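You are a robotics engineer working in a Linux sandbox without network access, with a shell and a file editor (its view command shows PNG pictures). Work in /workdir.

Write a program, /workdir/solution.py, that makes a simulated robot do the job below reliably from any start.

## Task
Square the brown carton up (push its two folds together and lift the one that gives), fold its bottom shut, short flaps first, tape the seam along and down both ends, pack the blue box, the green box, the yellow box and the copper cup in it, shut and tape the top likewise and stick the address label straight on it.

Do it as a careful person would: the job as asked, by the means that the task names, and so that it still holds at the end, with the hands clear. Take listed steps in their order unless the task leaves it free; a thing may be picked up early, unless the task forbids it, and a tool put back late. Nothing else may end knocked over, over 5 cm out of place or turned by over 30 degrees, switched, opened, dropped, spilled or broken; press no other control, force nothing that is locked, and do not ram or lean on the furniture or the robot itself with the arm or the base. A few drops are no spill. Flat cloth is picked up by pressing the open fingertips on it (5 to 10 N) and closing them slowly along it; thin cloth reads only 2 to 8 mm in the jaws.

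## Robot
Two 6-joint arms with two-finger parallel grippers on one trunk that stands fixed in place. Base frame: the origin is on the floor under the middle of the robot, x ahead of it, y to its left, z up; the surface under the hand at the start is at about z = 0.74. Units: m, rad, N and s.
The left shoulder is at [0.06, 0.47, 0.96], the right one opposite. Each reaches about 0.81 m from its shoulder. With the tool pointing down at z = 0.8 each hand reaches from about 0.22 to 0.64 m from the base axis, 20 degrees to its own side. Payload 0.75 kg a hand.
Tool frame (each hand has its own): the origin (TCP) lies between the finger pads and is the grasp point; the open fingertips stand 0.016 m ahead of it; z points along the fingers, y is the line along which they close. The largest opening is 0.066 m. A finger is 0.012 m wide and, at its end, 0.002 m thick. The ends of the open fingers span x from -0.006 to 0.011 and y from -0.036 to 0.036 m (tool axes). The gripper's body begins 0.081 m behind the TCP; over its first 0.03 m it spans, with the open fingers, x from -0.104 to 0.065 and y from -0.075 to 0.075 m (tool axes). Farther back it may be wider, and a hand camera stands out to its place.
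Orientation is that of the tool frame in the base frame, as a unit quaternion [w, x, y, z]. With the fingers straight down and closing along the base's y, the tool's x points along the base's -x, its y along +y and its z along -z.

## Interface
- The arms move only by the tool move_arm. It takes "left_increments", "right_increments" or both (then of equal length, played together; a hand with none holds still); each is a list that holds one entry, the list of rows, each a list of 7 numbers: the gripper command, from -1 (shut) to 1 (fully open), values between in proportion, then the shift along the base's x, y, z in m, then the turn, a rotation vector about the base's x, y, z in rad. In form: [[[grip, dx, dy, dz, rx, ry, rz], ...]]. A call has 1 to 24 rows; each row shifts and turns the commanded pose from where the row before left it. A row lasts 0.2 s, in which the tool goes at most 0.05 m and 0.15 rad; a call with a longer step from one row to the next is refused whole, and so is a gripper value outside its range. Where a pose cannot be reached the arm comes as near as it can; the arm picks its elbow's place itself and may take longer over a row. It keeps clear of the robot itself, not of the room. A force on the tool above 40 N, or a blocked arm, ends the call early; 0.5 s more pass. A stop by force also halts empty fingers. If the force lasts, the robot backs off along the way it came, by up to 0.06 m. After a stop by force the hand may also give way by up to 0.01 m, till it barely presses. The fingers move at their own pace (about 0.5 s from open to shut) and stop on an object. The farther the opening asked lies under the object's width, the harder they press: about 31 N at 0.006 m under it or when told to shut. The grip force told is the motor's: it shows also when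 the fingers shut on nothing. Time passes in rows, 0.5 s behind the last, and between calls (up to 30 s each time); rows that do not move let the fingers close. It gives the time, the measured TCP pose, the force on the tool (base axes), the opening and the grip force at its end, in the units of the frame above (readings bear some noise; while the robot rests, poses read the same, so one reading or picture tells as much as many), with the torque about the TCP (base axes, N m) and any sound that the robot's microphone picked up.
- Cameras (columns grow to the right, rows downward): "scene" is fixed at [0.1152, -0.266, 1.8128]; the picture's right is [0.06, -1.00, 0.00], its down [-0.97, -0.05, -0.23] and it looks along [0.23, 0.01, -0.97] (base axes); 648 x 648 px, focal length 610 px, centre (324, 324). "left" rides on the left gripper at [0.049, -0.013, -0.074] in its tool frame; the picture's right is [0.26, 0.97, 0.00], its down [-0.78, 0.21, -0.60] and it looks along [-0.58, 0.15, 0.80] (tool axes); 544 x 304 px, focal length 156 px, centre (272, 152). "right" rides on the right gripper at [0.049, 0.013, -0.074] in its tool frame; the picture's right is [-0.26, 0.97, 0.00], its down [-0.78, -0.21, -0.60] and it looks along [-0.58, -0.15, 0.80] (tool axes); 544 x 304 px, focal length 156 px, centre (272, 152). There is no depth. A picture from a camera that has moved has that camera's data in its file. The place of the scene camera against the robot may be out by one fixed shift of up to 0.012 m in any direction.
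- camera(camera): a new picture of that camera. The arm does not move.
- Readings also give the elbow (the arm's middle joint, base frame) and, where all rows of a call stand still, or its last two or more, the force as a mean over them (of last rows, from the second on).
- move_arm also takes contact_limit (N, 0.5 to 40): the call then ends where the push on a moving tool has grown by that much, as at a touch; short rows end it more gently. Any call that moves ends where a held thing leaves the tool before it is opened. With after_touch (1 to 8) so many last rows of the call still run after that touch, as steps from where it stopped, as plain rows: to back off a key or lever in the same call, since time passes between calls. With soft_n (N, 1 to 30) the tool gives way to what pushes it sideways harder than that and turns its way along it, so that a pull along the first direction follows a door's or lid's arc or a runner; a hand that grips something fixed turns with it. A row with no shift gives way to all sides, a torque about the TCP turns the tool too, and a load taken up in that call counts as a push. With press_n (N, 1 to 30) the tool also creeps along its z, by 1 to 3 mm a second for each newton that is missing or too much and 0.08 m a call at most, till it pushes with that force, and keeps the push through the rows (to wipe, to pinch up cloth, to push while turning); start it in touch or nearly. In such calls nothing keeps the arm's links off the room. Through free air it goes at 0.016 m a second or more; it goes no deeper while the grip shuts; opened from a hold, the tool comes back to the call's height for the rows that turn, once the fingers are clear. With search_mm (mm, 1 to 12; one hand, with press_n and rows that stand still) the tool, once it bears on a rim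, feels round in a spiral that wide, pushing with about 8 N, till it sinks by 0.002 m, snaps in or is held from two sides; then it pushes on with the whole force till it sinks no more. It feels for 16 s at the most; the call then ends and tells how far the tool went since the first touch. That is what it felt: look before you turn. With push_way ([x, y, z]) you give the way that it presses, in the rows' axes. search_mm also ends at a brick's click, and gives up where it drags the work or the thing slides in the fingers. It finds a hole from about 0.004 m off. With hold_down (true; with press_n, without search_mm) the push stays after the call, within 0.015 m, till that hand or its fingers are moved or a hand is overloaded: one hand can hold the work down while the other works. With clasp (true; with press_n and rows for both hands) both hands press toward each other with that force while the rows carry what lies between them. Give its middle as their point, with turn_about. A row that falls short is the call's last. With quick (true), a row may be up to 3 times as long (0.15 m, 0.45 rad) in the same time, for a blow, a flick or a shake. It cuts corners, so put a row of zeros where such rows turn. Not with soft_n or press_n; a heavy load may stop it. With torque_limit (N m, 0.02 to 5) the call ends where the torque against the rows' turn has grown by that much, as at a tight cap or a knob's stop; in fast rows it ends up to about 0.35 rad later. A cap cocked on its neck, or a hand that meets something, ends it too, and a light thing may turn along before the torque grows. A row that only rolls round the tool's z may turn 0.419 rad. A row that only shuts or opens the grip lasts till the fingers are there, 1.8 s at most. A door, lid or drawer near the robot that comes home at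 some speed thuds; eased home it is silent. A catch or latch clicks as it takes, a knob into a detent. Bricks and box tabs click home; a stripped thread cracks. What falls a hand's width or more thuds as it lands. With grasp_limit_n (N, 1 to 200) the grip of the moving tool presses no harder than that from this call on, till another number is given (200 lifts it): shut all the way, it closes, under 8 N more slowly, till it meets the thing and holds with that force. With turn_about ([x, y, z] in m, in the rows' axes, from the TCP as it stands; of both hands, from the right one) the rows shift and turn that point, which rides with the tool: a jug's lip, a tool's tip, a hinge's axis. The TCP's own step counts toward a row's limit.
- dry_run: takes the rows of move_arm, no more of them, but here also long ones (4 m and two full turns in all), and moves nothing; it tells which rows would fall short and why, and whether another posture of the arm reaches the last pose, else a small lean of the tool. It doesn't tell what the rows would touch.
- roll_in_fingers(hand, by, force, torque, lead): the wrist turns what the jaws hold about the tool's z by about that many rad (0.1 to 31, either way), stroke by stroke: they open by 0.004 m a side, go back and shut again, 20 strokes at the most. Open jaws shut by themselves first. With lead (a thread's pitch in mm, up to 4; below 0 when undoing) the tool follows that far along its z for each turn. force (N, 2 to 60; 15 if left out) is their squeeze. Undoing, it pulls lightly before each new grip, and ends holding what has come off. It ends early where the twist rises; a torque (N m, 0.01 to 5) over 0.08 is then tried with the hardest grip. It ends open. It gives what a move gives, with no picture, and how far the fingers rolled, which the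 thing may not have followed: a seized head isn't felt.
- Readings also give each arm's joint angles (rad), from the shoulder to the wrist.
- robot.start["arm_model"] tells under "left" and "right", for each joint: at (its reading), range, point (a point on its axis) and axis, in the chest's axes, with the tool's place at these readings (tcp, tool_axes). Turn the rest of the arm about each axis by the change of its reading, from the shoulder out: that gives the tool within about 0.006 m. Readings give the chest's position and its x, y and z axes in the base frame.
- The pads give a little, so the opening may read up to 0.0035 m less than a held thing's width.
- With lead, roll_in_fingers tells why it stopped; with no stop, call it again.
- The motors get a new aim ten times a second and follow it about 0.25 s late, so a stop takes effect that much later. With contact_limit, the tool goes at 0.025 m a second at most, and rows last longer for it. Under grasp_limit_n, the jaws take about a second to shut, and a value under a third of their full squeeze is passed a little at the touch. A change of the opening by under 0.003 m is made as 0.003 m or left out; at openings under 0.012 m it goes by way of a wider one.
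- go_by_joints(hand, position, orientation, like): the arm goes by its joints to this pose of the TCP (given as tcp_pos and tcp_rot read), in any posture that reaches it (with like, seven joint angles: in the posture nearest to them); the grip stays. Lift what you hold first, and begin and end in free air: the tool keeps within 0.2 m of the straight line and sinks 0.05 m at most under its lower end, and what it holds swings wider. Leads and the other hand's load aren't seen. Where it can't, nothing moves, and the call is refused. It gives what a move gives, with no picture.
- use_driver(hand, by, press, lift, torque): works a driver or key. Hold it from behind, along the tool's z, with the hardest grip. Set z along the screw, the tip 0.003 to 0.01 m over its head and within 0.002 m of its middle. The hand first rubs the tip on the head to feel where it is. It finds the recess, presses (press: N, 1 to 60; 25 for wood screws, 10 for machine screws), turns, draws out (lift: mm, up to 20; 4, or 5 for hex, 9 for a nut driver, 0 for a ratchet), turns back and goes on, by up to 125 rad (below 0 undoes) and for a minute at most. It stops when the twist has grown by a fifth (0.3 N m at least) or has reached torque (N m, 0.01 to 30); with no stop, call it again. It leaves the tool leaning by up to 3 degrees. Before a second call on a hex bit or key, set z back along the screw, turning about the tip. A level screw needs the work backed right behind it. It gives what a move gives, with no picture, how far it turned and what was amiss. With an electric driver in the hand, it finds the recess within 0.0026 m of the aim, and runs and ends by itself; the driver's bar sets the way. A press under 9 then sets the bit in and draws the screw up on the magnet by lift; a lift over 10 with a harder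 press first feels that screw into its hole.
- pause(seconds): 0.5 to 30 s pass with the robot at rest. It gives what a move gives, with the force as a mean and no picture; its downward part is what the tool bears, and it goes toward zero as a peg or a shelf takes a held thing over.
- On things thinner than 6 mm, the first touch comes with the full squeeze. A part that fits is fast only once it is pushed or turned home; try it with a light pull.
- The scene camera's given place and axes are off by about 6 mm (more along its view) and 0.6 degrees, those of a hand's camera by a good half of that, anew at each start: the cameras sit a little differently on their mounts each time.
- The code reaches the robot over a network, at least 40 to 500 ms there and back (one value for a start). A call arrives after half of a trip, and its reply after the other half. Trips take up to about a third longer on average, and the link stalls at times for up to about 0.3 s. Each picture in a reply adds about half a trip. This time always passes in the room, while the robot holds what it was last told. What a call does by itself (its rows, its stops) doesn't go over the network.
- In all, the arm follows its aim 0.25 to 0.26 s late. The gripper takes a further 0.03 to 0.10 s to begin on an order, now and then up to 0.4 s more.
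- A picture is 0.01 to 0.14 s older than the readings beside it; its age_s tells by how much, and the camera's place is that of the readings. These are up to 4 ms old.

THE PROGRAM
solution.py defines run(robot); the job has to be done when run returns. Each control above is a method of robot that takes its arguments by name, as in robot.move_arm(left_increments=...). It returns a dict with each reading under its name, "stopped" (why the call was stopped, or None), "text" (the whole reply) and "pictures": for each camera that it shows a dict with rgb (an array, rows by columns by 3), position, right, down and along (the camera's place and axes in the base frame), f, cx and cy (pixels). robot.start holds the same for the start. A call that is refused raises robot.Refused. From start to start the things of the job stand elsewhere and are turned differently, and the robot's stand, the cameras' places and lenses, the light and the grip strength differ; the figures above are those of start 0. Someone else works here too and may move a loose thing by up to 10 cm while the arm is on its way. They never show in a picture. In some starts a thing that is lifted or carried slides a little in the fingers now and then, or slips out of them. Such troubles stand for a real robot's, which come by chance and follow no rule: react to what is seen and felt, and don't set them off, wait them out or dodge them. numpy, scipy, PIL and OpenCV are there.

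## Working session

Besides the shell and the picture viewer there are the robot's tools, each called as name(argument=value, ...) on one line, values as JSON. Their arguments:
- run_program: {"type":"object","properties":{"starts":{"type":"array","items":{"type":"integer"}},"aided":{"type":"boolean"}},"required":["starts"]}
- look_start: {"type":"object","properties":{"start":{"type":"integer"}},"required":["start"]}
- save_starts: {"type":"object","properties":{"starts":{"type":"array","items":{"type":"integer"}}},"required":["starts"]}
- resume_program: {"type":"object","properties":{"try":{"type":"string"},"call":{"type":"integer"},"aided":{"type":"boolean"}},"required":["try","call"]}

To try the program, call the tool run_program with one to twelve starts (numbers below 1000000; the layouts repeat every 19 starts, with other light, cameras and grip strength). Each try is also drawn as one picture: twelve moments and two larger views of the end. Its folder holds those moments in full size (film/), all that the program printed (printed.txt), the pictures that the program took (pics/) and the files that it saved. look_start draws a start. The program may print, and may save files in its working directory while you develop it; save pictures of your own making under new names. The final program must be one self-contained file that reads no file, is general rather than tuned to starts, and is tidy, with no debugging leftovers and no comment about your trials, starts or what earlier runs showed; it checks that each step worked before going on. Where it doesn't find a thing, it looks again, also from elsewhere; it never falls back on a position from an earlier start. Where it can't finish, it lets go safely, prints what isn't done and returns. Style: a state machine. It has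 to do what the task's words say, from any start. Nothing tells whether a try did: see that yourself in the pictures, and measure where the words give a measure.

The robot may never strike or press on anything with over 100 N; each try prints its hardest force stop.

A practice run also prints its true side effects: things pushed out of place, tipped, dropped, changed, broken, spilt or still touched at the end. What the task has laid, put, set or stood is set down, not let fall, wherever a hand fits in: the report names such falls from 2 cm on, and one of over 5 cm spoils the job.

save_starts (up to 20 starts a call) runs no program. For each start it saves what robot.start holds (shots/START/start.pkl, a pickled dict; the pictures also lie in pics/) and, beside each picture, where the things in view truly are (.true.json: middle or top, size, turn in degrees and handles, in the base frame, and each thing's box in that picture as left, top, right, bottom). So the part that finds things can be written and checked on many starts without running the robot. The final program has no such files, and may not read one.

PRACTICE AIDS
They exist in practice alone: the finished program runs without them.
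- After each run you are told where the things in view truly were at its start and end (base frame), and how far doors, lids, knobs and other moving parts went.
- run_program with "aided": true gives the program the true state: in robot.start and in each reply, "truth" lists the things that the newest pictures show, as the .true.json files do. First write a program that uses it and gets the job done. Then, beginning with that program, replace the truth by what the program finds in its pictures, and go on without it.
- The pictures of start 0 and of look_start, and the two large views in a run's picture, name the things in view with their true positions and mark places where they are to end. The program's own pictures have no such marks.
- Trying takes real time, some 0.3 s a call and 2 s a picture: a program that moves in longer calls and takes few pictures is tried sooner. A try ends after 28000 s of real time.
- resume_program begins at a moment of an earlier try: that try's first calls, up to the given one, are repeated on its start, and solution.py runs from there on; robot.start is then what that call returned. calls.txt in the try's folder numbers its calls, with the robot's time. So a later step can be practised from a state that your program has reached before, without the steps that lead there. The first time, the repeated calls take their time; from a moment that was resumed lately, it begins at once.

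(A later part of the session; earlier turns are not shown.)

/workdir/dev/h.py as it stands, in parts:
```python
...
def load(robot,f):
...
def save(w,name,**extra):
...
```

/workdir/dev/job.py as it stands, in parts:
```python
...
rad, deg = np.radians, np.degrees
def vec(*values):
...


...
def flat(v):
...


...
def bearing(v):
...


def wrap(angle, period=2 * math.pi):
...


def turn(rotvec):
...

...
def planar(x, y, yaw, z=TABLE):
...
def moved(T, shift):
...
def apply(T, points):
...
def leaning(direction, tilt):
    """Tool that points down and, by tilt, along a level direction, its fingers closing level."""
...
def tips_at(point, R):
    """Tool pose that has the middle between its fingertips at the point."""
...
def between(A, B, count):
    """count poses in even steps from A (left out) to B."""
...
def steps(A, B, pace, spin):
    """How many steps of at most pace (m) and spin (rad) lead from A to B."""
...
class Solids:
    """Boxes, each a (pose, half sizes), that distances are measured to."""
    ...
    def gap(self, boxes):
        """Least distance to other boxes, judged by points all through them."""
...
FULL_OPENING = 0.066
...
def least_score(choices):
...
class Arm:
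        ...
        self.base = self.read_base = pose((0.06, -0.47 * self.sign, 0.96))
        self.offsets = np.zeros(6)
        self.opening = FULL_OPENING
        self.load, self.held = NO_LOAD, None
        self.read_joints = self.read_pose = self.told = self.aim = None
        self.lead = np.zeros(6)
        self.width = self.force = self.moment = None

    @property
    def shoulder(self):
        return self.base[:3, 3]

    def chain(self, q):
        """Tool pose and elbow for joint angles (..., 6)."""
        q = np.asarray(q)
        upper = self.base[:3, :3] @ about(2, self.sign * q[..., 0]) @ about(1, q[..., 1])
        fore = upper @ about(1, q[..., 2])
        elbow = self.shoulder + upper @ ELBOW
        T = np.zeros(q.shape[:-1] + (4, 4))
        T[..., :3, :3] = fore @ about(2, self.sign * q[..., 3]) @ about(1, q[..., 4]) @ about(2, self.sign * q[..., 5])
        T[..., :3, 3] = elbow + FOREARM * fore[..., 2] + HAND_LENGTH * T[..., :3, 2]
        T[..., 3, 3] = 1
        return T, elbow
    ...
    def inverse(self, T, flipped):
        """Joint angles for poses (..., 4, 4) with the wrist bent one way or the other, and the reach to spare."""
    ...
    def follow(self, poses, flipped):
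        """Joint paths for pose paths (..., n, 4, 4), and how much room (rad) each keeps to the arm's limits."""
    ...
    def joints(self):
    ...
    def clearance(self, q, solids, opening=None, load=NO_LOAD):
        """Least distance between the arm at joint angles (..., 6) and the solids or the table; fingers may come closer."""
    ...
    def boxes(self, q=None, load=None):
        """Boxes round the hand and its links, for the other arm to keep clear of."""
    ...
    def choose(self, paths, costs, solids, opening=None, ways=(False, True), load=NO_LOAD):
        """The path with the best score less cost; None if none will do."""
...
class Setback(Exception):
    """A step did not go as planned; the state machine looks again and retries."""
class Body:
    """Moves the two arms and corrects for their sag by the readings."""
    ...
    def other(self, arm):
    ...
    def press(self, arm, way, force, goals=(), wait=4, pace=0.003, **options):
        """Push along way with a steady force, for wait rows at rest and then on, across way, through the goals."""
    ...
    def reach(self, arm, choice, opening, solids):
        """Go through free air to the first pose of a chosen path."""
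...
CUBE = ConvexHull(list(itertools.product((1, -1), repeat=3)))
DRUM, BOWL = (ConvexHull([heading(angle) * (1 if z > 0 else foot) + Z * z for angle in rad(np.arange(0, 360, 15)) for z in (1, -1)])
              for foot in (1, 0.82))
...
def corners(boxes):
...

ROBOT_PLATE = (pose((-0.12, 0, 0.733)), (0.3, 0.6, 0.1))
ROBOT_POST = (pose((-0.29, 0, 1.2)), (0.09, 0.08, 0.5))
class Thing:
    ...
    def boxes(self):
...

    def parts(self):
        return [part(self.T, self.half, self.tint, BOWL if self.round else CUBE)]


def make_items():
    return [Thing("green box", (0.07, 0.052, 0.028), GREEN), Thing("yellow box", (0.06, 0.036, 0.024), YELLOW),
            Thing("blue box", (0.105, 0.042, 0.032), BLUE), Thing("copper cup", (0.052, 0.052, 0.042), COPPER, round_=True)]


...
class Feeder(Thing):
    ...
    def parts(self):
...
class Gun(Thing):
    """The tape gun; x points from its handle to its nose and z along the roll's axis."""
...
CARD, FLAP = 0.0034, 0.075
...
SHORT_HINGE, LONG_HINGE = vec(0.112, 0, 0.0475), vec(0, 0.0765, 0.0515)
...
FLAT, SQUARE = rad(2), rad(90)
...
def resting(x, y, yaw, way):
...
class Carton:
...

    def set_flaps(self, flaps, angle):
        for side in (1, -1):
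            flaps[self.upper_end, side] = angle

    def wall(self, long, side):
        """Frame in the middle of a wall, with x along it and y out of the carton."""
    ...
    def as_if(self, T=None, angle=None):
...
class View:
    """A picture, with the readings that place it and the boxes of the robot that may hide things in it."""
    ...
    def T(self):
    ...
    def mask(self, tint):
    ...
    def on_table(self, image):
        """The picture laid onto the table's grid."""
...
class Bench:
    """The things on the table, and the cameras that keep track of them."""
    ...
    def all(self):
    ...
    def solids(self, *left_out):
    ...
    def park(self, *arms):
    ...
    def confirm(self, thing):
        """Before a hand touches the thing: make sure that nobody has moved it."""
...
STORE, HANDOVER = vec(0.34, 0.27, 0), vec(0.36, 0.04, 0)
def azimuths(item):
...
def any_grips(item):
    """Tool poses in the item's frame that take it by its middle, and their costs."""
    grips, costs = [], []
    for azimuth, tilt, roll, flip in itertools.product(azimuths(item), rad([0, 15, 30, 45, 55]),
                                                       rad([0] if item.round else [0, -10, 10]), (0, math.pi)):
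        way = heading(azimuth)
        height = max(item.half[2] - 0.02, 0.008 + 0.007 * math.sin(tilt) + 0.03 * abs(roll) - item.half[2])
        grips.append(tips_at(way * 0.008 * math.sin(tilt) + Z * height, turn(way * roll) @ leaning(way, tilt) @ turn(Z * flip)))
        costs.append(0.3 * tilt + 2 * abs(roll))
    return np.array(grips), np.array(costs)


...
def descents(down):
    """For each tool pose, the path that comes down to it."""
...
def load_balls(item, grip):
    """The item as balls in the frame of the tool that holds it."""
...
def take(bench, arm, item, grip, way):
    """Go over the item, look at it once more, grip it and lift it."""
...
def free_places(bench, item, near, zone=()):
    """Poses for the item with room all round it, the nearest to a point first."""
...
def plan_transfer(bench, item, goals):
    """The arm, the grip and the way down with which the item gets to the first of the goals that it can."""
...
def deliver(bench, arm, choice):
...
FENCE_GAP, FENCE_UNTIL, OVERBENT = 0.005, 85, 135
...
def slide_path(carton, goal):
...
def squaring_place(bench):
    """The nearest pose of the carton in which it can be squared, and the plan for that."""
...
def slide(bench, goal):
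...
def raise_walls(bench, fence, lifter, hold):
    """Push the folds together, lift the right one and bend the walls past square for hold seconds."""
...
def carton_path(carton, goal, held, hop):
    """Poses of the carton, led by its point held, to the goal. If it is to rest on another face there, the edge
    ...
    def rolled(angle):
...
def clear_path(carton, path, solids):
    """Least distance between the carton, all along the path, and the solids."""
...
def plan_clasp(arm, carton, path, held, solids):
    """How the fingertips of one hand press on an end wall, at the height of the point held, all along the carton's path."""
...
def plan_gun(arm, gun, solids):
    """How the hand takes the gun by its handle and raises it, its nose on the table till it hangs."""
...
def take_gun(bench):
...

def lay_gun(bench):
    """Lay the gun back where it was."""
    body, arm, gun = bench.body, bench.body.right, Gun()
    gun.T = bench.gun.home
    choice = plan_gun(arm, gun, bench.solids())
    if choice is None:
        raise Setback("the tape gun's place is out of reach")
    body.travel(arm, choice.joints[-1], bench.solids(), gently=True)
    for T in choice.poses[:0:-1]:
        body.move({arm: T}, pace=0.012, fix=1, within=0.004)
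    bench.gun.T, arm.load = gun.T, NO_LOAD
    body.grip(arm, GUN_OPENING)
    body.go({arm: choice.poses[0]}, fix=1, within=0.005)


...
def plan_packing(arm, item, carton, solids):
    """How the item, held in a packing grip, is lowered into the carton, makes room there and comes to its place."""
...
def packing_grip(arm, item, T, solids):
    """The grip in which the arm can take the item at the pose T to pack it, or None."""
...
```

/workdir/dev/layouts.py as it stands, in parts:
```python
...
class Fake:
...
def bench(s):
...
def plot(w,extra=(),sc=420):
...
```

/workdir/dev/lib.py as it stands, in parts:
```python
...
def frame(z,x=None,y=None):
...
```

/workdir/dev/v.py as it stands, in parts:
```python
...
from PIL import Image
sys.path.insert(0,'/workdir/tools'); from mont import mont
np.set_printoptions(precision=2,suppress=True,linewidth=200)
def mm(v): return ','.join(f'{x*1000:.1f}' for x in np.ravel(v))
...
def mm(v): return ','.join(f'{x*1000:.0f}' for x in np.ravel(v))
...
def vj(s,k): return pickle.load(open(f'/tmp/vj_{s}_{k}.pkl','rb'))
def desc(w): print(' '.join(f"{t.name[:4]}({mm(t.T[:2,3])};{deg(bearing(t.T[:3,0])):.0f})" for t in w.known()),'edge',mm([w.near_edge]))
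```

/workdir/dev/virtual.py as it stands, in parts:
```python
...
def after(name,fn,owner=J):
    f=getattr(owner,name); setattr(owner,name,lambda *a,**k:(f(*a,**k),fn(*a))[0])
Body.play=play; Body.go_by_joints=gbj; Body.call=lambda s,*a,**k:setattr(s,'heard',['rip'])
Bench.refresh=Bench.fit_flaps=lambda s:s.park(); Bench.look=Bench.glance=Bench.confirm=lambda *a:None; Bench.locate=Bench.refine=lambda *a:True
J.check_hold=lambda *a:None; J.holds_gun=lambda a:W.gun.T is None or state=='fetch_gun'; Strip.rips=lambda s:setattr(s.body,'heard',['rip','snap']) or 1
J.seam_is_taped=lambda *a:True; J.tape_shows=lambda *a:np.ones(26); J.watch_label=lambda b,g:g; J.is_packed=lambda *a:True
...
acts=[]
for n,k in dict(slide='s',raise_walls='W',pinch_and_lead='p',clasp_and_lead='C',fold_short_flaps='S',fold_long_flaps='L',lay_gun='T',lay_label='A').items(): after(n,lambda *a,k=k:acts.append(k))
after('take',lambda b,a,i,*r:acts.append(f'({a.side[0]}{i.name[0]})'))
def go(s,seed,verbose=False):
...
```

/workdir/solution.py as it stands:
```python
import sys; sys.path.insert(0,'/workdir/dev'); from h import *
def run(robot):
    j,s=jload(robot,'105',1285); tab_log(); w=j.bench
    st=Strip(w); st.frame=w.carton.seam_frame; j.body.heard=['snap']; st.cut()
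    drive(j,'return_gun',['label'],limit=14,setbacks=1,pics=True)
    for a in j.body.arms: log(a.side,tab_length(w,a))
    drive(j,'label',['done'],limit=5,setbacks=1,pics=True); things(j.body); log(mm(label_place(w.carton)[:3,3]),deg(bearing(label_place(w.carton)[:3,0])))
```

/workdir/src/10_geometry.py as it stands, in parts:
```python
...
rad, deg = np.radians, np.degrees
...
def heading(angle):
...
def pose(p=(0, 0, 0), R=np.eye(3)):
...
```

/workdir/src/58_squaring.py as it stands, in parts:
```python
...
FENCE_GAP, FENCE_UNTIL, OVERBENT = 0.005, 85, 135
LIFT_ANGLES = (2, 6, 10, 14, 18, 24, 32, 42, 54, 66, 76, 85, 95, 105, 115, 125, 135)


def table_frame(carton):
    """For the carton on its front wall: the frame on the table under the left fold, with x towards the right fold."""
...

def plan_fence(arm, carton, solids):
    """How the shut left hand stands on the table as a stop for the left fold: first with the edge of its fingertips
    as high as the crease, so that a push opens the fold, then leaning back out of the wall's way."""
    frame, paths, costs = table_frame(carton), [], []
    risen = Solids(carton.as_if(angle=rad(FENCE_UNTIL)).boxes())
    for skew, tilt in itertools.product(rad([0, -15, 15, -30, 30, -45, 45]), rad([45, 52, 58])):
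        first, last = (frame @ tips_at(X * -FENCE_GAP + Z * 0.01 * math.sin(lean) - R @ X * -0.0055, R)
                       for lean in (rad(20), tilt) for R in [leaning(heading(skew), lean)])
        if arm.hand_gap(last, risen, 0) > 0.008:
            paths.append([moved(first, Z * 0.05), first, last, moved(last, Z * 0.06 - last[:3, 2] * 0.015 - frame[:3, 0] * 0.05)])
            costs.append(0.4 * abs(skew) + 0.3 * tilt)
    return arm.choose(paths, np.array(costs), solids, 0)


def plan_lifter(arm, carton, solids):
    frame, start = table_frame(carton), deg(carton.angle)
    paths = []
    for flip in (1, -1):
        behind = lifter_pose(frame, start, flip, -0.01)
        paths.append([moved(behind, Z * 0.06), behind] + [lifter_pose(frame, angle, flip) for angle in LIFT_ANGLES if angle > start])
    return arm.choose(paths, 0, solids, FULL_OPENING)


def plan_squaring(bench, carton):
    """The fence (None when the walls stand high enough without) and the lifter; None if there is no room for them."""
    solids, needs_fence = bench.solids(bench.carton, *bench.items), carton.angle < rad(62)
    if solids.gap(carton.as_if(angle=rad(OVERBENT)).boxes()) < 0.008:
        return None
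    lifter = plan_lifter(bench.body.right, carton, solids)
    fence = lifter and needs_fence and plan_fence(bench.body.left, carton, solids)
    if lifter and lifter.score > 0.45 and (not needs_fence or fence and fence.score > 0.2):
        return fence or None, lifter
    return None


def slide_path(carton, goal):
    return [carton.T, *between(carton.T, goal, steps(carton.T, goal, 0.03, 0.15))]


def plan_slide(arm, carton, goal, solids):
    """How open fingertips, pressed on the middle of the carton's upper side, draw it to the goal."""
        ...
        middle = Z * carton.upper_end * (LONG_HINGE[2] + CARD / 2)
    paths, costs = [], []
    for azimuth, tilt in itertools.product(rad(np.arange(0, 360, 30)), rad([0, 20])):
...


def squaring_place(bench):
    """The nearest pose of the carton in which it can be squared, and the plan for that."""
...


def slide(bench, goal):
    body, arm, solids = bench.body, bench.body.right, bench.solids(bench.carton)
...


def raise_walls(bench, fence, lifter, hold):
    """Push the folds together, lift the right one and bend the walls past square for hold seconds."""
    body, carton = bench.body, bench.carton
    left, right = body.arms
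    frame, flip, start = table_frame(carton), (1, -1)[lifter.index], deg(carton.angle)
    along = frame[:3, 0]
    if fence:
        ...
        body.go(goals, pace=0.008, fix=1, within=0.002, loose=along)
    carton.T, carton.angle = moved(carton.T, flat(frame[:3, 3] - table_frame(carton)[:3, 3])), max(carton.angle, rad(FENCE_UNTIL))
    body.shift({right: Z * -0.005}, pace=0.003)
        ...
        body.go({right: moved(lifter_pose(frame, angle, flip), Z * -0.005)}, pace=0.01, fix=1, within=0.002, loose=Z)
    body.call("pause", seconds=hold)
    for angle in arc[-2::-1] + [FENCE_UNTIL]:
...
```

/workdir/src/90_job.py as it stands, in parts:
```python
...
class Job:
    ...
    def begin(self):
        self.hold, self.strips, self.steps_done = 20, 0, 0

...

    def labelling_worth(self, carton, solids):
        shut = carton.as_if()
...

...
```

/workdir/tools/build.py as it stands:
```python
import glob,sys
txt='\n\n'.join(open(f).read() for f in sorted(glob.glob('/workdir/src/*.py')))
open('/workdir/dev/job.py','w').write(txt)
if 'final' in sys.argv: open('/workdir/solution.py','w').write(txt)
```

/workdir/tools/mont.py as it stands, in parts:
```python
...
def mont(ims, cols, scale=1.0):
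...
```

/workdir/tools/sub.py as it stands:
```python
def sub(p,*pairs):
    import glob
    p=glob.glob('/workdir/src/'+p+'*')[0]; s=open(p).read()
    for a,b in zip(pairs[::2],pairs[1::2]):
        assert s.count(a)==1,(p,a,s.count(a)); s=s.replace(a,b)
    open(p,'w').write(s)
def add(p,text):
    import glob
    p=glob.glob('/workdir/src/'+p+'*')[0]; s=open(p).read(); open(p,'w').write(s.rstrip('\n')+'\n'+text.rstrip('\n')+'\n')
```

```bash
cd /workdir; cat > /tmp/e.py <<'EOF'
import sys; sys.path.insert(0,'/workdir/tools'); from sub import *
sub('40','ROBOT_PLATE = (pose((-0.12, 0, 0.733)), (0.3, 0.6, 0.1))','ROBOT_PLATE = (pose((-0.12, 0, 0.797)), (0.3, 0.6, 0.036))')
sub('55','''    for azimuth, tilt, roll, flip in itertools.product(azimuths(item), rad([0, 15, 30, 45, 55]),
                                                       rad([0] if item.round else [0, -10, 10]), (0, math.pi)):
        way = heading(azimuth)
''','''    askew = rad([(0, 0)] if item.round else [(0, 0), (10, 0), (-10, 0), (0, 15), (0, -15), (0, 25), (0, -25)])
    for azimuth, tilt, (roll, skew), flip in itertools.product(azimuths(item), rad([0, 15, 30, 45, 55]), askew, (0, math.pi)):
        if 2 * item.half[1] / math.cos(skew) + 0.012 * abs(skew) > FULL_OPENING - 0.01:
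            continue
        way = heading(azimuth)
''','''costs.append(0.3 * tilt + 2 * abs(roll))''','''costs.append(0.3 * tilt + 2 * abs(roll) + 1.2 * abs(skew))''')
EOF
grep -n "def sub" -A14 tools/sub.py; sed -n 1,126p src/10_geometry.py | grep -n "^def \|^class \|    def " 
```

```text
1:def sub(p,*pairs):
2-    import glob
3-    p=glob.glob('/workdir/src/'+p+'*')[0]; s=open(p).read()
4-    for a,b in zip(pairs[::2],pairs[1::2]):
5-        assert s.count(a)==1,(p,a,s.count(a)); s=s.replace(a,b)
6-    open(p,'w').write(s)
7-def add(p,text):
8-    import glob
9-    p=glob.glob('/workdir/src/'+p+'*')[0]; s=open(p).read(); open(p,'w').write(s.rstrip('\n')+'\n'+text.rstrip('\n')+'\n')
8:def vec(*values):
12:def unit(v):
16:def flat(v):
20:def heading(angle):
24:def bearing(v):
28:def wrap(angle, period=2 * math.pi):
32:def turn(rotvec):
36:def turn_of(R):
40:def pose(p=(0, 0, 0), R=np.eye(3)):
46:def planar(x, y, yaw, z=TABLE):
50:def moved(T, shift):
54:def swung(T, point, rotvec):
60:def apply(T, points):
64:def axes(z, x=None, y=None):
71:def leaning(direction, tilt):
77:def tips_at(point, R):
82:def between(A, B, count):
91:def steps(A, B, pace, spin):
98:def densify(path, pace=0.025, spin=0.15):
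102:class Solids:
105:    def __init__(self, boxes):
108:    def __add__(self, boxes):
111:    def distance(self, points):
119:    def gap(self, boxes):
125:def placed(T, boxes):
```

```bash
cd /workdir; cat >> /tmp/e.py <<'EOF'
sub('55','''        grips.append(tips_at(way * 0.008 * math.sin(tilt) + Z * height, turn(way * roll) @ leaning(way, tilt) @ turn(Z * flip)))
''','''        grip = tips_at(way * 0.008 * math.sin(tilt) + Z * height, turn(way * roll) @ leaning(way, tilt) @ turn(Z * flip))
        grips.append(planar(0, 0, skew, 0) @ grip)
''','''def open_for(item):''','''def as_held(item, grip):
    """A box that is taken askew turns square between the closing fingers."""
    return grip if item.round else planar(0, 0, -wrap(bearing(grip[:3, 1]) - SQUARE, math.pi), 0) @ grip


def open_for(item):''',
'''    arm.load, arm.held = load_balls(item, grip), (item, grip)
''','''    arm.held = item, as_held(item, grip)
    arm.load = load_balls(*arm.held)
''',
'''item.half[1] + 0.028]''','''item.half[1] + ITEM_SPACING]''','''item.half)]) > 0.028:''','''item.half)]) > ITEM_SPACING:''',
'''vec(0.36, 0.04, 0)
''','''vec(0.36, 0.04, 0)
ITEM_SPACING = 0.036
''',
'''    for goal in itertools.islice(goals, 400):
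        for (arm, way), scores in worth.items():
            able = np.flatnonzero(np.isfinite(scores) & (scores > scores.max() - 0.3))
            choice = len(able) and arm.choose(descents(goal @ grips[able]),''','''    held = np.array([as_held(item, grip) for grip in grips])
    for goal in itertools.islice(goals, 400 * any(np.isfinite(scores).any() for scores in worth.values())):
        for (arm, way), scores in worth.items():
            able = np.flatnonzero(np.isfinite(scores) & (scores > scores.max() - 0.3))
            choice = len(able) and arm.choose(descents(goal @ held[able]),''',
'''def transfer(bench, item, goals):
    """Carry the item to one of the goals, or else to where both arms can get at it."""
    plan = plan_transfer(bench, item, goals) or plan_transfer(bench, item, free_places(bench, item, HANDOVER))
    if plan is None:
        raise Setback(f"there is no way to move the {item.name}")
    arm, grip, choice = plan
    take(bench, arm, item, grip, choice.joints[0, 4] < 0)
    deliver(bench, arm, choice)


def clear_one(bench, zone):
    """Move an item that lies in the zone out of it; False if there is none."""
    for item in sorted(bench.items, key=lambda item: -item.T[1, 3]):
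        if Solids(zone).gap(item.boxes()) < 0.014:
            transfer(bench, item, free_places(bench, item, STORE, zone))
            return True
    return False
''','''def transfer(bench, item, goals):
    """Carry the item to one of the goals, or else nearer to where both arms can get at it; False if it cannot be moved."""
    def from_handover(T):
        return np.linalg.norm(flat(T[:3, 3] - HANDOVER))

    nearer = (T for T in free_places(bench, item, HANDOVER) if from_handover(T) < from_handover(item.T) - 0.03)
    plan = plan_transfer(bench, item, goals) or plan_transfer(bench, item, nearer)
    if plan:
        arm, grip, choice = plan
        take(bench, arm, item, grip, choice.joints[0, 4] < 0)
        deliver(bench, arm, choice)
    return bool(plan)


def store_one(bench, items, zone):
    """Move one of the items to the side, out of the zone; False if none of them can be moved."""
    return any(transfer(bench, item, free_places(bench, item, STORE, zone)) for item in sorted(items, key=lambda item: -item.T[1, 3]))


def make_room(bench, item, zone):
    """Move away a neighbour that keeps the hands from the item."""
    around = [(item.T, item.half + 0.03)]
    neighbours = [other for other in bench.items if other is not item and Solids(around).gap(other.boxes()) < 0.03]
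    if not store_one(bench, neighbours, zone + around):
        raise Setback(f"there is no way to move the {item.name}")


def clear_one(bench, zone):
    """Take a step towards having no item in the zone; False if there is none."""
    inside = [item for item in bench.items if Solids(zone).gap(item.boxes()) < 0.014]
    if inside and not store_one(bench, inside, zone):
        make_room(bench, inside[0], zone)
    return bool(inside)
''','def free_places(bench, item, near, zone=()):','def free_places(bench, item, near, zone=()):')
sub('70','''        transfer(bench, item, (T for T in free_places(bench, item, vec(0.34, -0.03, 0))
                               if all(packing_grip(arm, item, moved(T, Y * shift), solids) is not None for shift in (0.012, -0.005))))
        return False''','''        handy = (T for T in free_places(bench, item, vec(0.34, -0.03, 0))
                 if all(packing_grip(arm, item, moved(T, Y * shift), solids) is not None for shift in (0.012, -0.005)))
        if not transfer(bench, item, handy):
            make_room(bench, item, [(planar(0.34, -0.03, 0), vec(0.08, 0.06, 0.05))])
        return False''')
sub('90','''        return least_score(plan_packing(''','''        if carton.T[1, 3] > PACKING_LEFTMOST:
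            return -np.inf
        return least_score(plan_packing(''',
'''        goal, (fence, lifter) = squaring_place(bench)
        zone = [box for T in slide_path(carton, goal) for box in carton.as_if(T).boxes()]
        zone += carton.as_if(goal, rad(OVERBENT)).boxes() + [box for q in (fence.joints[1:3] if fence else []) for box in self.body.left.boxes(q)]
        if clear_one(bench, zone):
            return "square"
        if goal is not carton.T:
            slide(bench, goal)
        else:
            raise_walls(bench, fence, lifter, self.hold)
        return "square"
''','''        goal, (fence, lifter) = squaring_place(bench)
        passed = [box for T in slide_path(carton, goal) for box in carton.as_if(T).boxes()]
        zone = passed + carton.as_if(goal, rad(OVERBENT)).boxes()
        zone += [box for q in (fence.joints[1:3] if fence else []) for box in self.body.left.boxes(q)]
        if store_one(bench, [item for item in bench.items if Solids(zone + [WORK_AREA]).gap(item.boxes()) < 0.014], zone + [WORK_AREA]):
            return "square"
        if goal is not carton.T:
            if not clear_one(bench, passed):
                slide(bench, goal)
        elif not clear_one(bench, zone):
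            raise_walls(bench, fence, lifter, self.hold)
        return "square"
''')
sub('55','ITEM_SPACING = 0.036\n','ITEM_SPACING = 0.036\nWORK_AREA = (planar(0.45, -0.25, 0), vec(0.3, 0.25, 0.05))\n')
sub('70','''# Places along''','''# Beside the carton there has to be room in which the right arm can take an item.
PACKING_LEFTMOST = -0.165
# Places along''')
sub('60','def carton_path(carton, goal, held, hop):','def carton_path(carton, goal, held, hop, late=0.0):',
'''then it rolls over this edge."""''','''then it rolls over this edge.
    The share late of the drawing is left for the roll."""''',
'''flat(first - last) * to_go + Z * hop))''','''flat(first - last) * (late + (1 - late) * to_go) + Z * hop))''',
'''        path += [moved(rolled(peak + (math.pi / 2 - peak) * part), Z * (hop + (0.003 - hop) * part)) for part in (0.25, 0.5, 0.75, 1)]''',
'''        path += [moved(rolled(peak + (math.pi / 2 - peak) * part), flat(first - last) * late * (1 - part) + Z * (hop + (0.003 - hop) * part))
                 for part in (0.25, 0.5, 0.75, 1)]''',
'np.arange(0.37, 0.5, 0.02), np.arange(-0.26, -0.11, 0.03), rad([-45, -55, -65, -75])','np.arange(0.33, 0.5, 0.02), np.arange(-0.26, -0.11, 0.03), rad([-45, -55, -65, -75, -88])',
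'''    for goal in sorted(goals, key=lambda T: np.linalg.norm(T[:2, 3] - carton.T[:2, 3]) + 0.1 * abs(wrap(bearing(T[:3, 0]) - now))):
        held = goal[2, :3] * 0.035
        path, lying = carton_path(carton, goal, held, 0.006), carton.as_if(goal)
        if clear_path(carton, path, solids) < 0.012 or corners(lying.boxes())[:, 0].min() < bench.near_edge - 0.01:
            continue
        plan = {arm: plan_clasp(arm, carton, path, held, solids) for arm in body.arms}
        score = least_score(plan.values())
''','''    goals.sort(key=lambda T: np.linalg.norm(T[:2, 3] - carton.T[:2, 3]) + 0.1 * abs(wrap(bearing(T[:3, 0]) - now)))
    for late, goal in itertools.product((0, 0.3, 0.55), goals):
        held = goal[2, :3] * 0.035
        path, lying = carton_path(carton, goal, held, 0.006, late), carton.as_if(goal)
        room = clear_path(carton, path, solids)
        if room < 0.004 or corners(lying.boxes())[:, 0].min() < bench.near_edge - 0.03:
            continue
        plan = {arm: plan_clasp(arm, carton, path, held, solids) for arm in body.arms}
        score = min(least_score(plan.values()), room / 0.02)
''')
sub('58','''np.arange(max(0.335, bench.near_edge + 0.1), 0.5, 0.02), np.arange(-0.24, 0.02, 0.02)''','''np.arange(max(0.32, bench.near_edge + 0.09), 0.5, 0.02), np.arange(-0.26, 0.02, 0.02)''',
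'fence and fence.score > 0.2','fence and fence.score > 0.1')
EOF
python3 /tmp/e.py && python3 tools/build.py && tools/vall 0 1 4 7 9 13 16 17
```

```text
Still running in the background as job /tmp/bash_jobs.1000/5a09f9901bec (pid 11041).
```

```bash
cat /tmp/bash_jobs.1000/5a09f9901bec/std*
```

```text
1 OK (lb)(lg)WpSpLT(lc)Cp(lg)(rg)(ly)(ry)(lb)(rb)(lc)(rc)pSpLTA 246s
4 OK (lg)(lc)(rb)(lb)sWpSpLT(ly)(lg)Cp(lg)(rg)(ly)(ry)(lb)(rb)(lc)(rc)pSpLTA 347s
7 FAIL  2s 0 square: there is no room to square the carton @squaring_place
9 OK (lg)(lb)sWpSpLTCp(lg)(rg)(ly)(ry)(lb)(rb)(lc)(rc)pSpLTA 81s
13 OK (lc)(lb)(lg)sWpSpLT(lc)(ly)Cp(lg)(rg)(ly)(ry)(lb)(rb)(lc)(rc)pSpLTA 354s
16 FAIL (lc)(ly) 6s 2 square: there is no way to move the blue box @make_room
17 OK (lc)(rb)(lb)sWpSpLT(lc)(lg)(ly)Cp(lg)(rg)(ly)(ry)(lb)(rb)(lc)(rc)pSpLTA 403s
```

```bash
cd /workdir; cat > /tmp/t.py <<'EOF'
from layouts import *
j=vj(16,2); w=j.bench; desc(w); goal,(f,l)=squaring_place(w); print(mm(goal[:2,3]),deg(bearing(goal[:3,0])),goal is w.carton.T)
it=w.items[2]; S=w.solids(it); g,c=any_grips(it)
for a in w.body.arms:
    for fl in (False,True):
        P=descents(it.T@g); q,room=a.follow(P,fl); gap=a.clearance(q,S,open_for(it)).min(1); k=np.argsort(-np.minimum(room/.3,gap/.018))[:2]; print(a.side,fl,room[k],mm(gap[k]))
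w7=vj(7,0).bench; desc(w7)
Image.fromarray(mont([plot(w,[(b,(255,0,255)) for b in w.carton.as_if(goal).boxes()]),plot(w7)],2)).save('/workdir/view/a.png')
EOF
tools/py /tmp/t.py
```

```text
cart(536,-236;-99) labe(608,118;180) tape(488,-678;15) gree(387,153;134) yell(436,278;0) blue(597,-31;-68) copp(340,278;0) leaf(700,-354;0) edge 280
450,-160 -80.0 False
left False [-0.05 -0.05] -5,-7
left True [-0.05 -0.05] -5,-7
right False [-0.14 -0.24] 10,21
right True [-0.14 -0.24] 10,21
cart(378,-188;-98) labe(435,39;-146) tape(452,-546;-20) gree(524,226;71) yell(277,112;-110) blue(615,-47;-94) copp(335,193;165) leaf(680,-254;0) edge 228
```

View /workdir/view/a.png

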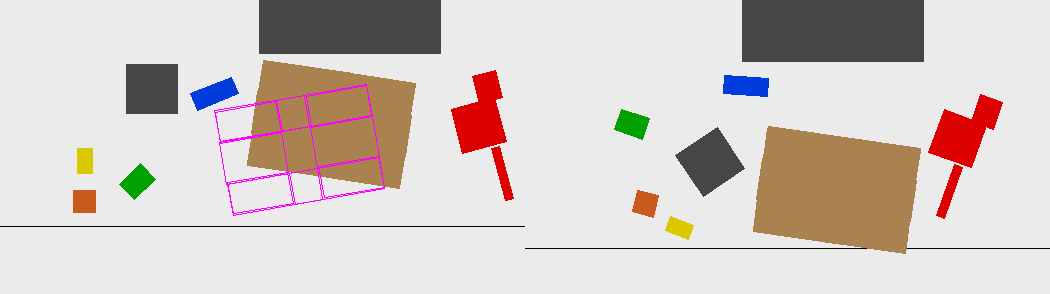

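```bash
cd /workdir; cat > /tmp/e.py <<'EOF'
import sys; sys.path.insert(0,'/workdir/tools'); from sub import *
s=open('/workdir/src/58_squaring.py').read()
a=s.index('def slide_path'); b=s.index('def squaring_place'); c=s.index('def slide(bench'); d=s.index('def raise_walls')
s=s[:a]+'''def squaring_place(bench, solids):
    """The nearest pose of the carton in which it can be squared, the plan for that and the room it takes; None if there is none."""
    carton = bench.carton
    places = [resting(x, y, yaw, ON_FRONT) for x, y, yaw in itertools.product(
        np.arange(max(0.32, bench.near_edge + 0.09), 0.5, 0.02), np.arange(-0.26, 0.02, 0.02), rad(np.arange(-110, -69, 10)))]
    here = corners(carton.boxes())
    places.sort(key=lambda T: np.abs(apply(T @ np.linalg.inv(carton.T), here) - here).mean())
    for T in [carton.T] + places:
        margin = [X * 0] if T is carton.T else [X * 0, Y * 0.012, Y * -0.012]
        plans = (plan_squaring(bench.body, carton.as_if(moved(T, shift)), solids, T is carton.T) for shift in margin)
        plan = next(plans)
        if plan and all(plans) and (T is carton.T or clear_path(carton, slide_path(carton, T), solids) > 0.004):
            room = [box for step in slide_path(carton, T) for box in carton.as_if(step).boxes()] + carton.as_if(T, rad(OVERBENT)).boxes()
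            return T, plan, room + [box for q in (plan[0].joints[1:3] if plan[0] else []) for box in bench.body.left.boxes(q)]
    return None


'''+s[d:]
open('/workdir/src/58_squaring.py','w').write(s)
sub('58','def plan_squaring(bench, carton):','def plan_squaring(body, carton, solids, lenient):',
'''    solids, needs_fence = bench.solids(bench.carton, *bench.items), carton.angle < rad(62)
''','''    needs_fence = carton.angle < rad(62)
''','plan_lifter(bench.body.right','plan_lifter(body.right','plan_fence(bench.body.left','plan_fence(body.left',
'''    if lifter and lifter.score > 0.45 and (not needs_fence or fence and fence.score > 0.1):''','''    if lifter and lifter.score > 0.45 - 0.1 * lenient and (not needs_fence or fence and fence.score > 0.1):''')
sub('40','''    def parts(self):
        return [part(self.T, self.half, self.tint, BOWL if self.round else CUBE)]
''','''    def parts(self):
        return [part(self.T, self.half, self.tint, BOWL if self.round else CUBE)]

    @property
    def top(self):
        """The middle of its upper side, in its own frame."""
        return Z * self.half[2]
''','''    def set_flaps(self''','''    @property
    def top(self):
        if self.shut:
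            return Z * self.upper_end * (LONG_HINGE[2] + CARD / 2)
        return apply(self.wall(True, 1), (-0.07 * math.cos(self.angle), CARD / 2, 0))

    def set_flaps(self''')
sub('55','''def make_room(bench, item, zone):
    """Move away a neighbour that keeps the hands from the item."""
    around = [(item.T, item.half + 0.03)]
    neighbours = [other for other in bench.items if other is not item and Solids(around).gap(other.boxes()) < 0.03]
    if not store_one(bench, neighbours, zone + around):
        raise Setback(f"there is no way to move the {item.name}")
''','''def slide_path(thing, goal):
    return [thing.T, *between(thing.T, goal, steps(thing.T, goal, 0.03, 0.15))]


def slide(bench, arm, thing, goal, opening=FULL_OPENING):
    """Press the open fingertips on the thing's upper side and draw it to the goal; False if the arm cannot."""
    body, paths, costs = bench.body, [], []
    for azimuth, tilt in itertools.product(rad(np.arange(0, 360, 15)), rad([0, 20, 40, 55])):
        R = leaning(heading(azimuth), tilt)
        grip = np.linalg.inv(thing.T) @ tips_at(apply(thing.T, thing.top) + Z * 0.006 * math.sin(tilt), R)
        if thing is bench.carton or abs(grip[1, 1]) * opening / 2 < thing.half[1] - 0.007:
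            path = [T @ grip for T in slide_path(thing, goal)]
            paths.append([moved(path[0], Z * 0.05), *path, moved(path[-1], Z * 0.05)])
            costs.append(0.3 * tilt)
    choice = arm.choose(paths, np.array(costs), bench.solids(thing), opening)
    if choice is None:
        return False
    bench.park(body.other(arm))
    body.reach(arm, choice, opening, bench.solids())
    bench.confirm(thing)
    body.go({arm: moved(choice.poses[1], Z * 0.003)}, pace=0.01, fix=2, within=0.0015)
    body.press(arm, -Z, 9, choice.poses[2:-1], pace=0.008)
    for _ in range(2):
        body.press(arm, -Z, 9, [choice.poses[-2]], wait=1, pace=0.008)
    thing.T = goal
    body.go({arm: moved(arm.aim, Z * 0.05)}, fix=1, within=0.005)
    return True


def draw_nearer(bench, item):
    """Slide a box that cannot be gripped to where it can; False if there is no such way."""
    solids, (grips, costs) = bench.solids(item), any_grips(item)
    for far, way, spin in itertools.product((0.03, 0.06, 0.09), rad([180, 210, 150, 240, 120]), rad([0, -30, 30, -60, 60])):
        goal = moved(item.T @ pose(R=turn(Z * spin)), heading(way) * far)
        if solids.gap([(T, item.half) for T in slide_path(item, goal)[1:]]) > 0.006:
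            for arm in bench.body.arms:
                choice = arm.choose(descents(goal @ grips), costs, solids, open_for(item))
                if choice and choice.score > 0.6 and slide(bench, arm, item, goal, 0.045):
                    return True
    return False


def make_room(bench, item, zone):
    """For an item that no hand can get at: move a neighbour away, or else the item itself."""
    around = [(item.T, item.half + 0.03)]
    neighbours = [other for other in bench.items if other is not item and Solids(around).gap(other.boxes()) < 0.03]
    if not store_one(bench, neighbours, zone + around) and (item.round or not draw_nearer(bench, item)):
        raise Setback(f"there is no way to move the {item.name}")
''','''def clear_one(bench, zone):
    """Take a step towards having no item in the zone; False if there is none."""
    inside = [item for item in bench.items if Solids(zone).gap(item.boxes()) < 0.014]
''','''def items_in(bench, zone):
    return [item for item in bench.items if Solids(zone).gap(item.boxes()) < 0.014]


def clear_one(bench, zone):
    """Take a step towards having no item in the zone; False if there is none."""
    inside = items_in(bench, zone)
''')
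sub('60','''            slide(bench, goal)
            return False
        for arm''','''            if slide(bench, body.right, carton, goal):
                return False
            continue
        for arm''')
sub('65','''def lay_gun(bench):
    """Lay the gun back where it was."""
    body, arm, gun = bench.body, bench.body.right, Gun()
    gun.T = bench.gun.home
''','''def lay_gun(bench, aside=0.0):
    """Lay the gun back where it was, or that much farther to the right."""
    body, arm, gun = bench.body, bench.body.right, Gun()
    gun.T = moved(bench.gun.home, Y * -aside)
''')
s=open('/workdir/src/90_job.py').read()
a=s.index('        goal, (fence, lifter) = squaring_place'); b=s.index('    def labelling_worth')
s=s[:a]+'''        place = squaring_place(bench, bench.solids(carton, *bench.items))
        if place is None:
            return "shift_gun"
        zone = place[2] + [WORK_AREA]
        if store_one(bench, items_in(bench, zone), zone):
            return "square"
        goal, (fence, lifter), room = place
        if items_in(bench, room):
            place = squaring_place(bench, bench.solids(carton))
            if place is None:
                clear_one(bench, room)
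                return "square"
            goal, (fence, lifter), room = place
        if goal is carton.T:
            raise_walls(bench, fence, lifter, self.hold)
        elif not slide(bench, self.body.right, carton, goal):
            raise Setback("the carton cannot be drawn to its place")
        return "square"

    def shift_gun(self):
        """Make room for squaring. The gun gets back to its own place after taping."""
        if self.bench.gun.home is not None:
            raise Setback("there is no room to square the carton")
        take_gun(self.bench)
        lay_gun(self.bench, aside=0.04)
        return "square"

'''+s[b:]
open('/workdir/src/90_job.py','w').write(s)
EOF
python3 /tmp/e.py && python3 tools/build.py && sed -i "s/state=='fetch_gun'/state in('fetch_gun','shift_gun')/; s/after(n,lambda \*a,k=k:acts.append(k))/after(n,lambda *a,k=k:acts.append(k))/; s/(f(\*a,\*\*k),fn(\*a))\[0\]/(f(*a,**k),fn(*a))[0]/" dev/virtual.py && tools/vall 0 7 16
```

```text
7 FAIL T 4s 3 shift_gun: there is no room to square the carton @shift_gun
16 FAIL (lc)(ly)sWpSpLTCp(lg)(rg)(ly)(ry) 101s 19 pack: there is no way to move the blue box @make_room
```

```bash
cd /workdir; cat > /tmp/t.py <<'EOF'
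from layouts import *
j=vj(7,2); w=j.bench; desc(w); S=w.solids(w.carton,*w.items)
for x in(.32,.34):
  for y in(-.22,-.24,-.26,-.28):
    o=[]
    for yaw in(-100,-90,-80):
        c=w.carton.as_if(resting(x,y,rad(yaw),ON_FRONT)); l=plan_lifter(w.body.right,c,S); f=plan_fence(w.body.left,c,S)
        o.append(f"{S.gap(c.as_if(angle=rad(135)).boxes())*1000:.0f}/{clear_path(w.carton,slide_path(w.carton,c.T),S)*1000:.0f}/{l.score if l else -1:.1f}/{f.score if f else -1:.2f}")
    print(x,y,*o)
j=vj(16,19); w=j.bench; desc(w); it=w.items[0]; S=w.solids(it); a=w.body.right
for az in(15,30,45,60):
    for t in (40,55,62):
        T=tips_at(apply(it.T,it.top)+Z*.005,leaning(heading(rad(az)),rad(t))); 
        print(az,t,[(round(float(a.follow(np.array([moved(T,Z*.05),T]),f)[1]),2)) for f in(0,1)],mm([a.clearance(a.inverse(T,0)[0],S,.045)]),end=' | ')
EOF
tools/py /tmp/t.py
```

```text
cart(378,-188;-98) labe(435,39;-146) tape(452,-586;-20) gree(524,226;71) yell(277,112;-110) blue(615,-47;-94) copp(335,193;165) leaf(680,-254;0) edge 228
0.32 -0.22 3/9/0.9/-1.00 1/16/-1.0/-1.00 -13/14/0.9/0.30
0.32 -0.24 3/9/0.5/-1.00 10/16/-1.0/0.13 -13/14/-1.0/0.10
0.32 -0.26 3/9/0.7/-1.00 18/11/-1.0/-1.00 -13/14/-1.0/-1.00
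0.32 -0.28 3/3/0.6/-1.00 18/3/-1.0/-1.00 -13/2/-1.0/-1.00
0.34 -0.22 1/9/-1.0/-1.00 1/35/-1.0/-1.00 -6/24/1.0/-1.00
0.34 -0.24 17/9/-1.0/-1.00 10/24/-1.0/-1.00 1/24/0.3/-0.05
0.34 -0.26 23/9/-1.0/-1.00 22/5/-1.0/-1.00 4/13/-1.0/-1.00
0.34 -0.28 23/3/-1.0/-1.00 37/-12/-1.0/-1.00 4/2/-1.0/-1.00
cart(420,-200;-6) labe(608,118;180) tape(488,-678;15) blue(597,-31;-68) copp(340,278;0) leaf(700,-354;0) edge 280
15 40 [0.15, 0.15] 5 | 15 55 [0.2, 0.2] -14 | 15 62 [0.19, 0.19] -30 | 30 40 [0.21, 0.16] 2 | 30 55 [0.03, 0.03] -26 | 30 62 [0.09, 0.09] -33 | 45 40 [0.21, 0.07] -15 | 45 55 [-0.04, -0.04] -29 | 45 62 [0.04, 0.04] -32 | 60 40 [0.17, 0.17] -18 | 60 55 [0.22, 0.22] -27 | 60 62 [0.21, 0.21] -23 | 
```

```bash
cd /workdir; cat > /tmp/t.py <<'EOF'
from layouts import *
o=[]
for s in range(19):
    st=pickle.load(open(f'/workdir/shots/{s}/start.pkl','rb')); b=Body(Fake(st)); w=Bench(b)
    V=View(w.cameras[None],st['pictures']['scene'],[ROBOT_PLATE])
    br=V.on_table(V.mask(WHITE))>.5; m=br[(GRID_X>.3)&(GRID_X<.6)].mean(0); o.append(f"{s}:{GRID_Y[np.argmax(m>.3)]:.2f}")
print(GRID_Y[0],*o)
j=vj(7,2); w=j.bench
for d in(.03,.06):
  w.gun.T=moved(w.gun.home,Y*-(.04+d)); S=w.solids(w.carton,*w.items)
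  for x in(.32,.33):
   for y in(-.23,-.24,-.25):
    o=[]
    for yaw in(-95,-90,-85):
        c=w.carton.as_if(resting(x,y,rad(yaw),ON_FRONT)); l=plan_lifter(w.body.right,c,S); f=plan_fence(w.body.left,c,S)
        o.append(f"{S.gap(c.as_if(angle=rad(135)).boxes())*1000:.0f}/{l.score if l else -1:.1f}/{f.score if f else -1:.2f}")
    print(d,x,y,*o)
EOF
tools/py /tmp/t.py
```

```text
-0.85 0:-0.84 1:-0.83 2:-0.85 3:-0.63 4:-0.58 5:-0.46 6:-0.64 7:-0.65 8:-0.57 9:-0.69 10:-0.50 11:-0.44 12:-0.64 13:-0.65 14:-0.66 15:-0.85 16:-0.81 17:-0.54 18:-0.85
0.03 0.32 -0.23 7/0.8/-1.00 2/0.8/-1.00 0/1.0/-0.03
0.03 0.32 -0.24 10/0.3/0.01 10/0.3/0.13 0/0.8/-0.03
0.03 0.32 -0.25 10/-1.0/-1.00 17/-1.0/-1.00 0/0.3/0.08
0.03 0.33 -0.23 9/1.0/-1.00 3/0.9/-1.00 1/1.0/-1.00
0.03 0.33 -0.24 17/0.5/-1.00 10/0.5/-1.00 3/0.9/0.17
0.03 0.33 -0.25 20/-1.0/-1.00 17/-1.0/-1.00 10/0.5/-1.00
0.06 0.32 -0.23 7/1.0/-1.00 2/1.0/-1.00 0/1.0/-0.03
0.06 0.32 -0.24 10/1.0/0.01 10/1.0/0.13 0/1.0/-0.03
0.06 0.32 -0.25 10/1.0/-1.00 17/1.0/-1.00 0/1.0/0.08
0.06 0.33 -0.23 9/1.0/-1.00 3/1.0/-1.00 1/1.0/-1.00
0.06 0.33 -0.24 17/1.0/-1.00 10/1.0/-1.00 3/1.0/0.17
0.06 0.33 -0.25 20/1.0/-1.00 17/1.0/-1.00 10/1.0/-1.00
```

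```bash
cd /workdir; cat > /tmp/t.py <<'EOF'
from layouts import *
import job as J
j=vj(7,2); w=j.bench; tf=J.table_frame
for off,gx in((-.03,0),(-.03,.1),(0,.1)):
  J.table_frame=lambda c:moved(tf(c),tf(c)[:3,1]*off)
  w.gun.T=moved(w.gun.home,X*gx); S=w.solids(w.carton,*w.items); g=plan_gun(w.body.right,w.gun,w.solids(w.gun)); print('gun',g and g.score)
  for x in(.32,.34,.36):
    o=[]
    for y in(-.23,-.245,-.26):
      for yaw in(-95,-88):
        c=w.carton.as_if(resting(x,y,rad(yaw),ON_FRONT)); l=plan_lifter(w.body.right,c,S); f=plan_fence(w.body.left,c,S)
        o.append(f"{S.gap(c.as_if(angle=rad(135)).boxes())*1000:.0f}/{l.score if l else -1:.1f}/{f.score if f else -1:.1f}")
    print(off,gx,x,*o)
c=w.carton.as_if(resting(.34,-.25,rad(-90),ON_FRONT)); fr=tf(c); a=w.body.left
for sk in(-45,-30,-15,0,15,30,45):
    R=leaning(heading(rad(sk)),rad(45)); T=fr@tips_at(X*-.005+Z*.007,R); R=leaning(heading(rad(sk)),rad(20)); T0=fr@tips_at(X*-.005+Z*.004,R); q,room=a.follow(np.array([T0,T]),False); print(sk,'%.2f'%room,mm(a.inverse(np.array([T0,T]),False)[1]),mm(a.clearance(q,S,0)),end=' | ')
EOF
tools/py /tmp/t.py
```

```text
gun 0.36898929331069397
-0.03 0 0.32 7/0.9/0.4 1/-1.0/0.3 10/1.0/0.2 11/-1.0/0.0 10/1.0/-1.0 11/-1.0/0.0
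-0.03 0 0.34 6/-1.0/-1.0 1/-1.0/0.1 17/-1.0/-0.0 11/-1.0/0.2 26/0.3/-1.0 19/-1.0/-1.0
-0.03 0 0.36 5/-1.0/-1.0 1/-1.0/-1.0 17/-1.0/-1.0 12/-1.0/-1.0 25/-1.0/-1.0 20/-1.0/-1.0
gun 0.4891688580218962
-0.03 0.1 0.32 7/1.0/0.4 1/1.0/0.3 10/1.0/0.2 11/1.0/0.0 10/1.0/-1.0 11/1.0/0.0
-0.03 0.1 0.34 6/1.0/-1.0 1/1.0/0.1 17/1.0/-0.0 11/1.0/0.2 26/1.0/-1.0 19/1.0/-1.0
-0.03 0.1 0.36 5/1.0/-1.0 1/1.0/-1.0 17/1.0/-1.0 12/1.0/-1.0 25/1.0/-1.0 20/1.0/-1.0
gun 0.4891688580218962
0 0.1 0.32 7/1.0/-1.0 1/1.0/-1.0 10/1.0/-0.1 11/1.0/0.1 10/1.0/-1.0 11/1.0/-1.0
0 0.1 0.34 6/1.0/-1.0 1/1.0/-1.0 17/1.0/-1.0 11/1.0/-1.0 26/1.0/-1.0 19/1.0/-1.0
0 0.1 0.36 5/1.0/-1.0 1/0.6/-1.0 17/1.0/-1.0 12/0.8/-1.0 25/1.0/-1.0 20/1.0/-1.0
-45 -0.52 -40,-28 15,6 | -30 -0.35 -23,10 15,15 | -15 -0.20 -8,43 15,15 | 0 -0.09 3,69 14,-0 | 15 -0.03 9,84 14,14 | 30 -0.02 10,86 14,15 | 45 -0.07 5,75 14,15 | 
```

```bash
cd /workdir; cat > /tmp/e.py <<'EOF'
import sys; sys.path.insert(0,'/workdir/tools'); from sub import *
s=open('/workdir/src/58_squaring.py').read()
a=s.index('def plan_squaring'); d=s.index('def raise_walls')
s=s[:a]+'''def plan_squaring(body, carton, solids):
    """How the hands raise the walls, with no fence if these stand high enough; None if there is no room."""
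    if solids.gap(carton.as_if(angle=rad(OVERBENT)).boxes()) < 0.006:
        return None
    for aside in (0, -0.035):
        frame, needs_fence = table_frame(carton) @ pose(Y * aside), carton.angle < rad(62)
        lifter = plan_lifter(body.right, carton, frame, solids)
        fence = plan_fence(body.left, carton, frame, solids) if lifter and needs_fence else None
        if lifter and lifter.score > 0.45 and (not needs_fence or fence and fence.score > 0.2 - 3 * abs(aside)):
            return Squaring(carton.T, frame, fence, lifter)
    return None


def squaring_place(bench, solids):
    """The plan for the nearest pose of the carton in which it can be squared; None if there is none."""
    body, carton = bench.body, bench.carton
    places = [resting(x, y, yaw, ON_FRONT) for x, y, yaw in itertools.product(
        np.arange(max(0.32, bench.near_edge + 0.09), 0.5, 0.02), np.arange(-0.26, 0.02, 0.01), rad(np.arange(-110, -69, 5)))]
    here = corners(carton.boxes())
    places.sort(key=lambda T: np.abs(apply(T @ np.linalg.inv(carton.T), here) - here).mean())
    plans = [(plan_squaring(body, carton.as_if(T), solids) for T in places[::step]) for step in (3, 1)]
    return plan_squaring(body, carton, solids) or next((
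        plan for margin, some in zip((0.012, 0.004), plans) for plan in filter(None, some)
        if all(plan_squaring(body, carton.as_if(moved(plan.place, Y * shift)), solids) for shift in (margin, -margin))
        and clear_path(carton, slide_path(carton, plan.place), solids) > 0.004), None)


def squaring_room(bench, plan):
    """The boxes that the carton, on its way and when it rises, and the left arm take up."""
    carton = bench.carton
    return ([box for T in slide_path(carton, plan.place) for box in carton.as_if(T).boxes()]
            + carton.as_if(plan.place, rad(OVERBENT)).boxes()
            + [box for q in (plan.fence.joints[1:3] if plan.fence else []) for box in bench.body.left.boxes(q)])


'''+s[d:]
open('/workdir/src/58_squaring.py','w').write(s)
sub('58','def plan_fence(arm, carton, solids):','def plan_fence(arm, carton, frame, solids):','frame, paths, costs = table_frame(carton), [], []','paths, costs = [], []',
'''def plan_lifter(arm, carton, solids):
    frame, start = table_frame(carton), deg(carton.angle)
    paths = []''','''def plan_lifter(arm, carton, frame, solids):
    start, paths = deg(carton.angle), []''','def raise_walls(bench, fence, lifter, hold):','def raise_walls(bench, plan):',' for hold seconds."""',' for a while."""',
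'''    frame, flip, start = table_frame(carton), (1, -1)[lifter.index], deg(carton.angle)
    along = frame[:3, 0]''','''    _, frame, fence, lifter = plan
    along, flip, start = frame[:3, 0], (1, -1)[lifter.index], deg(carton.angle)''',
'flat(frame[:3, 3] - table_frame(carton)[:3, 3])','(frame - plan.frame)[:3, 3]','seconds=hold','seconds=20',
'''125, 135)
''','''125, 135)
Squaring = namedtuple("Squaring", "place frame fence lifter")
''')
sub('65','''def lay_gun(bench, aside=0.0):
    """Lay the gun back where it was, or that much farther to the right."""''','''def lay_gun(bench):
    """Lay the gun back where it was."""''','moved(bench.gun.home, Y * -aside)','bench.gun.home')
s=open('/workdir/src/90_job.py').read()
a=s.index('        place = squaring_place'); b=s.index('    def labelling_worth')
s=s[:a]+'''        plan = squaring_place(bench, bench.solids(carton, *bench.items))
        if plan is None:
            raise Setback("there is no room to square the carton")
        room = squaring_room(bench, plan)
        if store_one(bench, items_in(bench, room + [WORK_AREA]), room + [WORK_AREA]):
            return "square"
        if any(draw_nearer(bench, item) for item in bench.items if not within_reach(bench, item)):
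            return "square"
        if items_in(bench, room):
            plan = squaring_place(bench, bench.solids(carton))
        if plan is None:
            clear_one(bench, room)
        elif plan.place is carton.T:
            raise_walls(bench, plan)
        elif not slide(bench, self.body.right, carton, plan.place):
            raise Setback("the carton cannot be drawn to its place")
        return "square"

'''+s[b:]
s=s.replace('self.hold, self.strips, self.steps_done = 20, 0, 0','self.strips = self.steps_done = 0')
open('/workdir/src/90_job.py','w').write(s)
sub('55','''def draw_nearer(bench, item):
    """Slide a box that cannot be gripped to where it can; False if there is no such way."""
    solids, (grips, costs) = bench.solids(item), any_grips(item)
''','''def within_reach(bench, item):
    """Whether a hand could take the item, were the other loose things out of its way."""
    solids, (grips, costs) = bench.solids(bench.carton, *bench.items), any_grips(item)
    return item.round or any(arm.choose(descents(item.T @ grips), costs, solids, open_for(item)) for arm in bench.body.arms)


def draw_nearer(bench, item):
    """Slide a box that cannot be gripped to where it can; False if there is no such way."""
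    solids, (grips, costs) = bench.solids(item), any_grips(item)
''','''    choice = arm.choose(paths, np.array(costs), bench.solids(thing), opening)
''','''    choice = arm.choose(paths, np.array(costs), bench.solids(thing), opening) if paths else None
''')
EOF
python3 /tmp/e.py && python3 tools/build.py && tools/vall 0 7 16
```

```text
7 FAIL  9s 0 square: there is no room to square the carton @square
16 OK (lc)(ly)s(rb)(lb)sWpSpLTCp(lg)(rg)(ly)(ry)(lb)(rb)(lc)(rc)pSpLTA 131s
```

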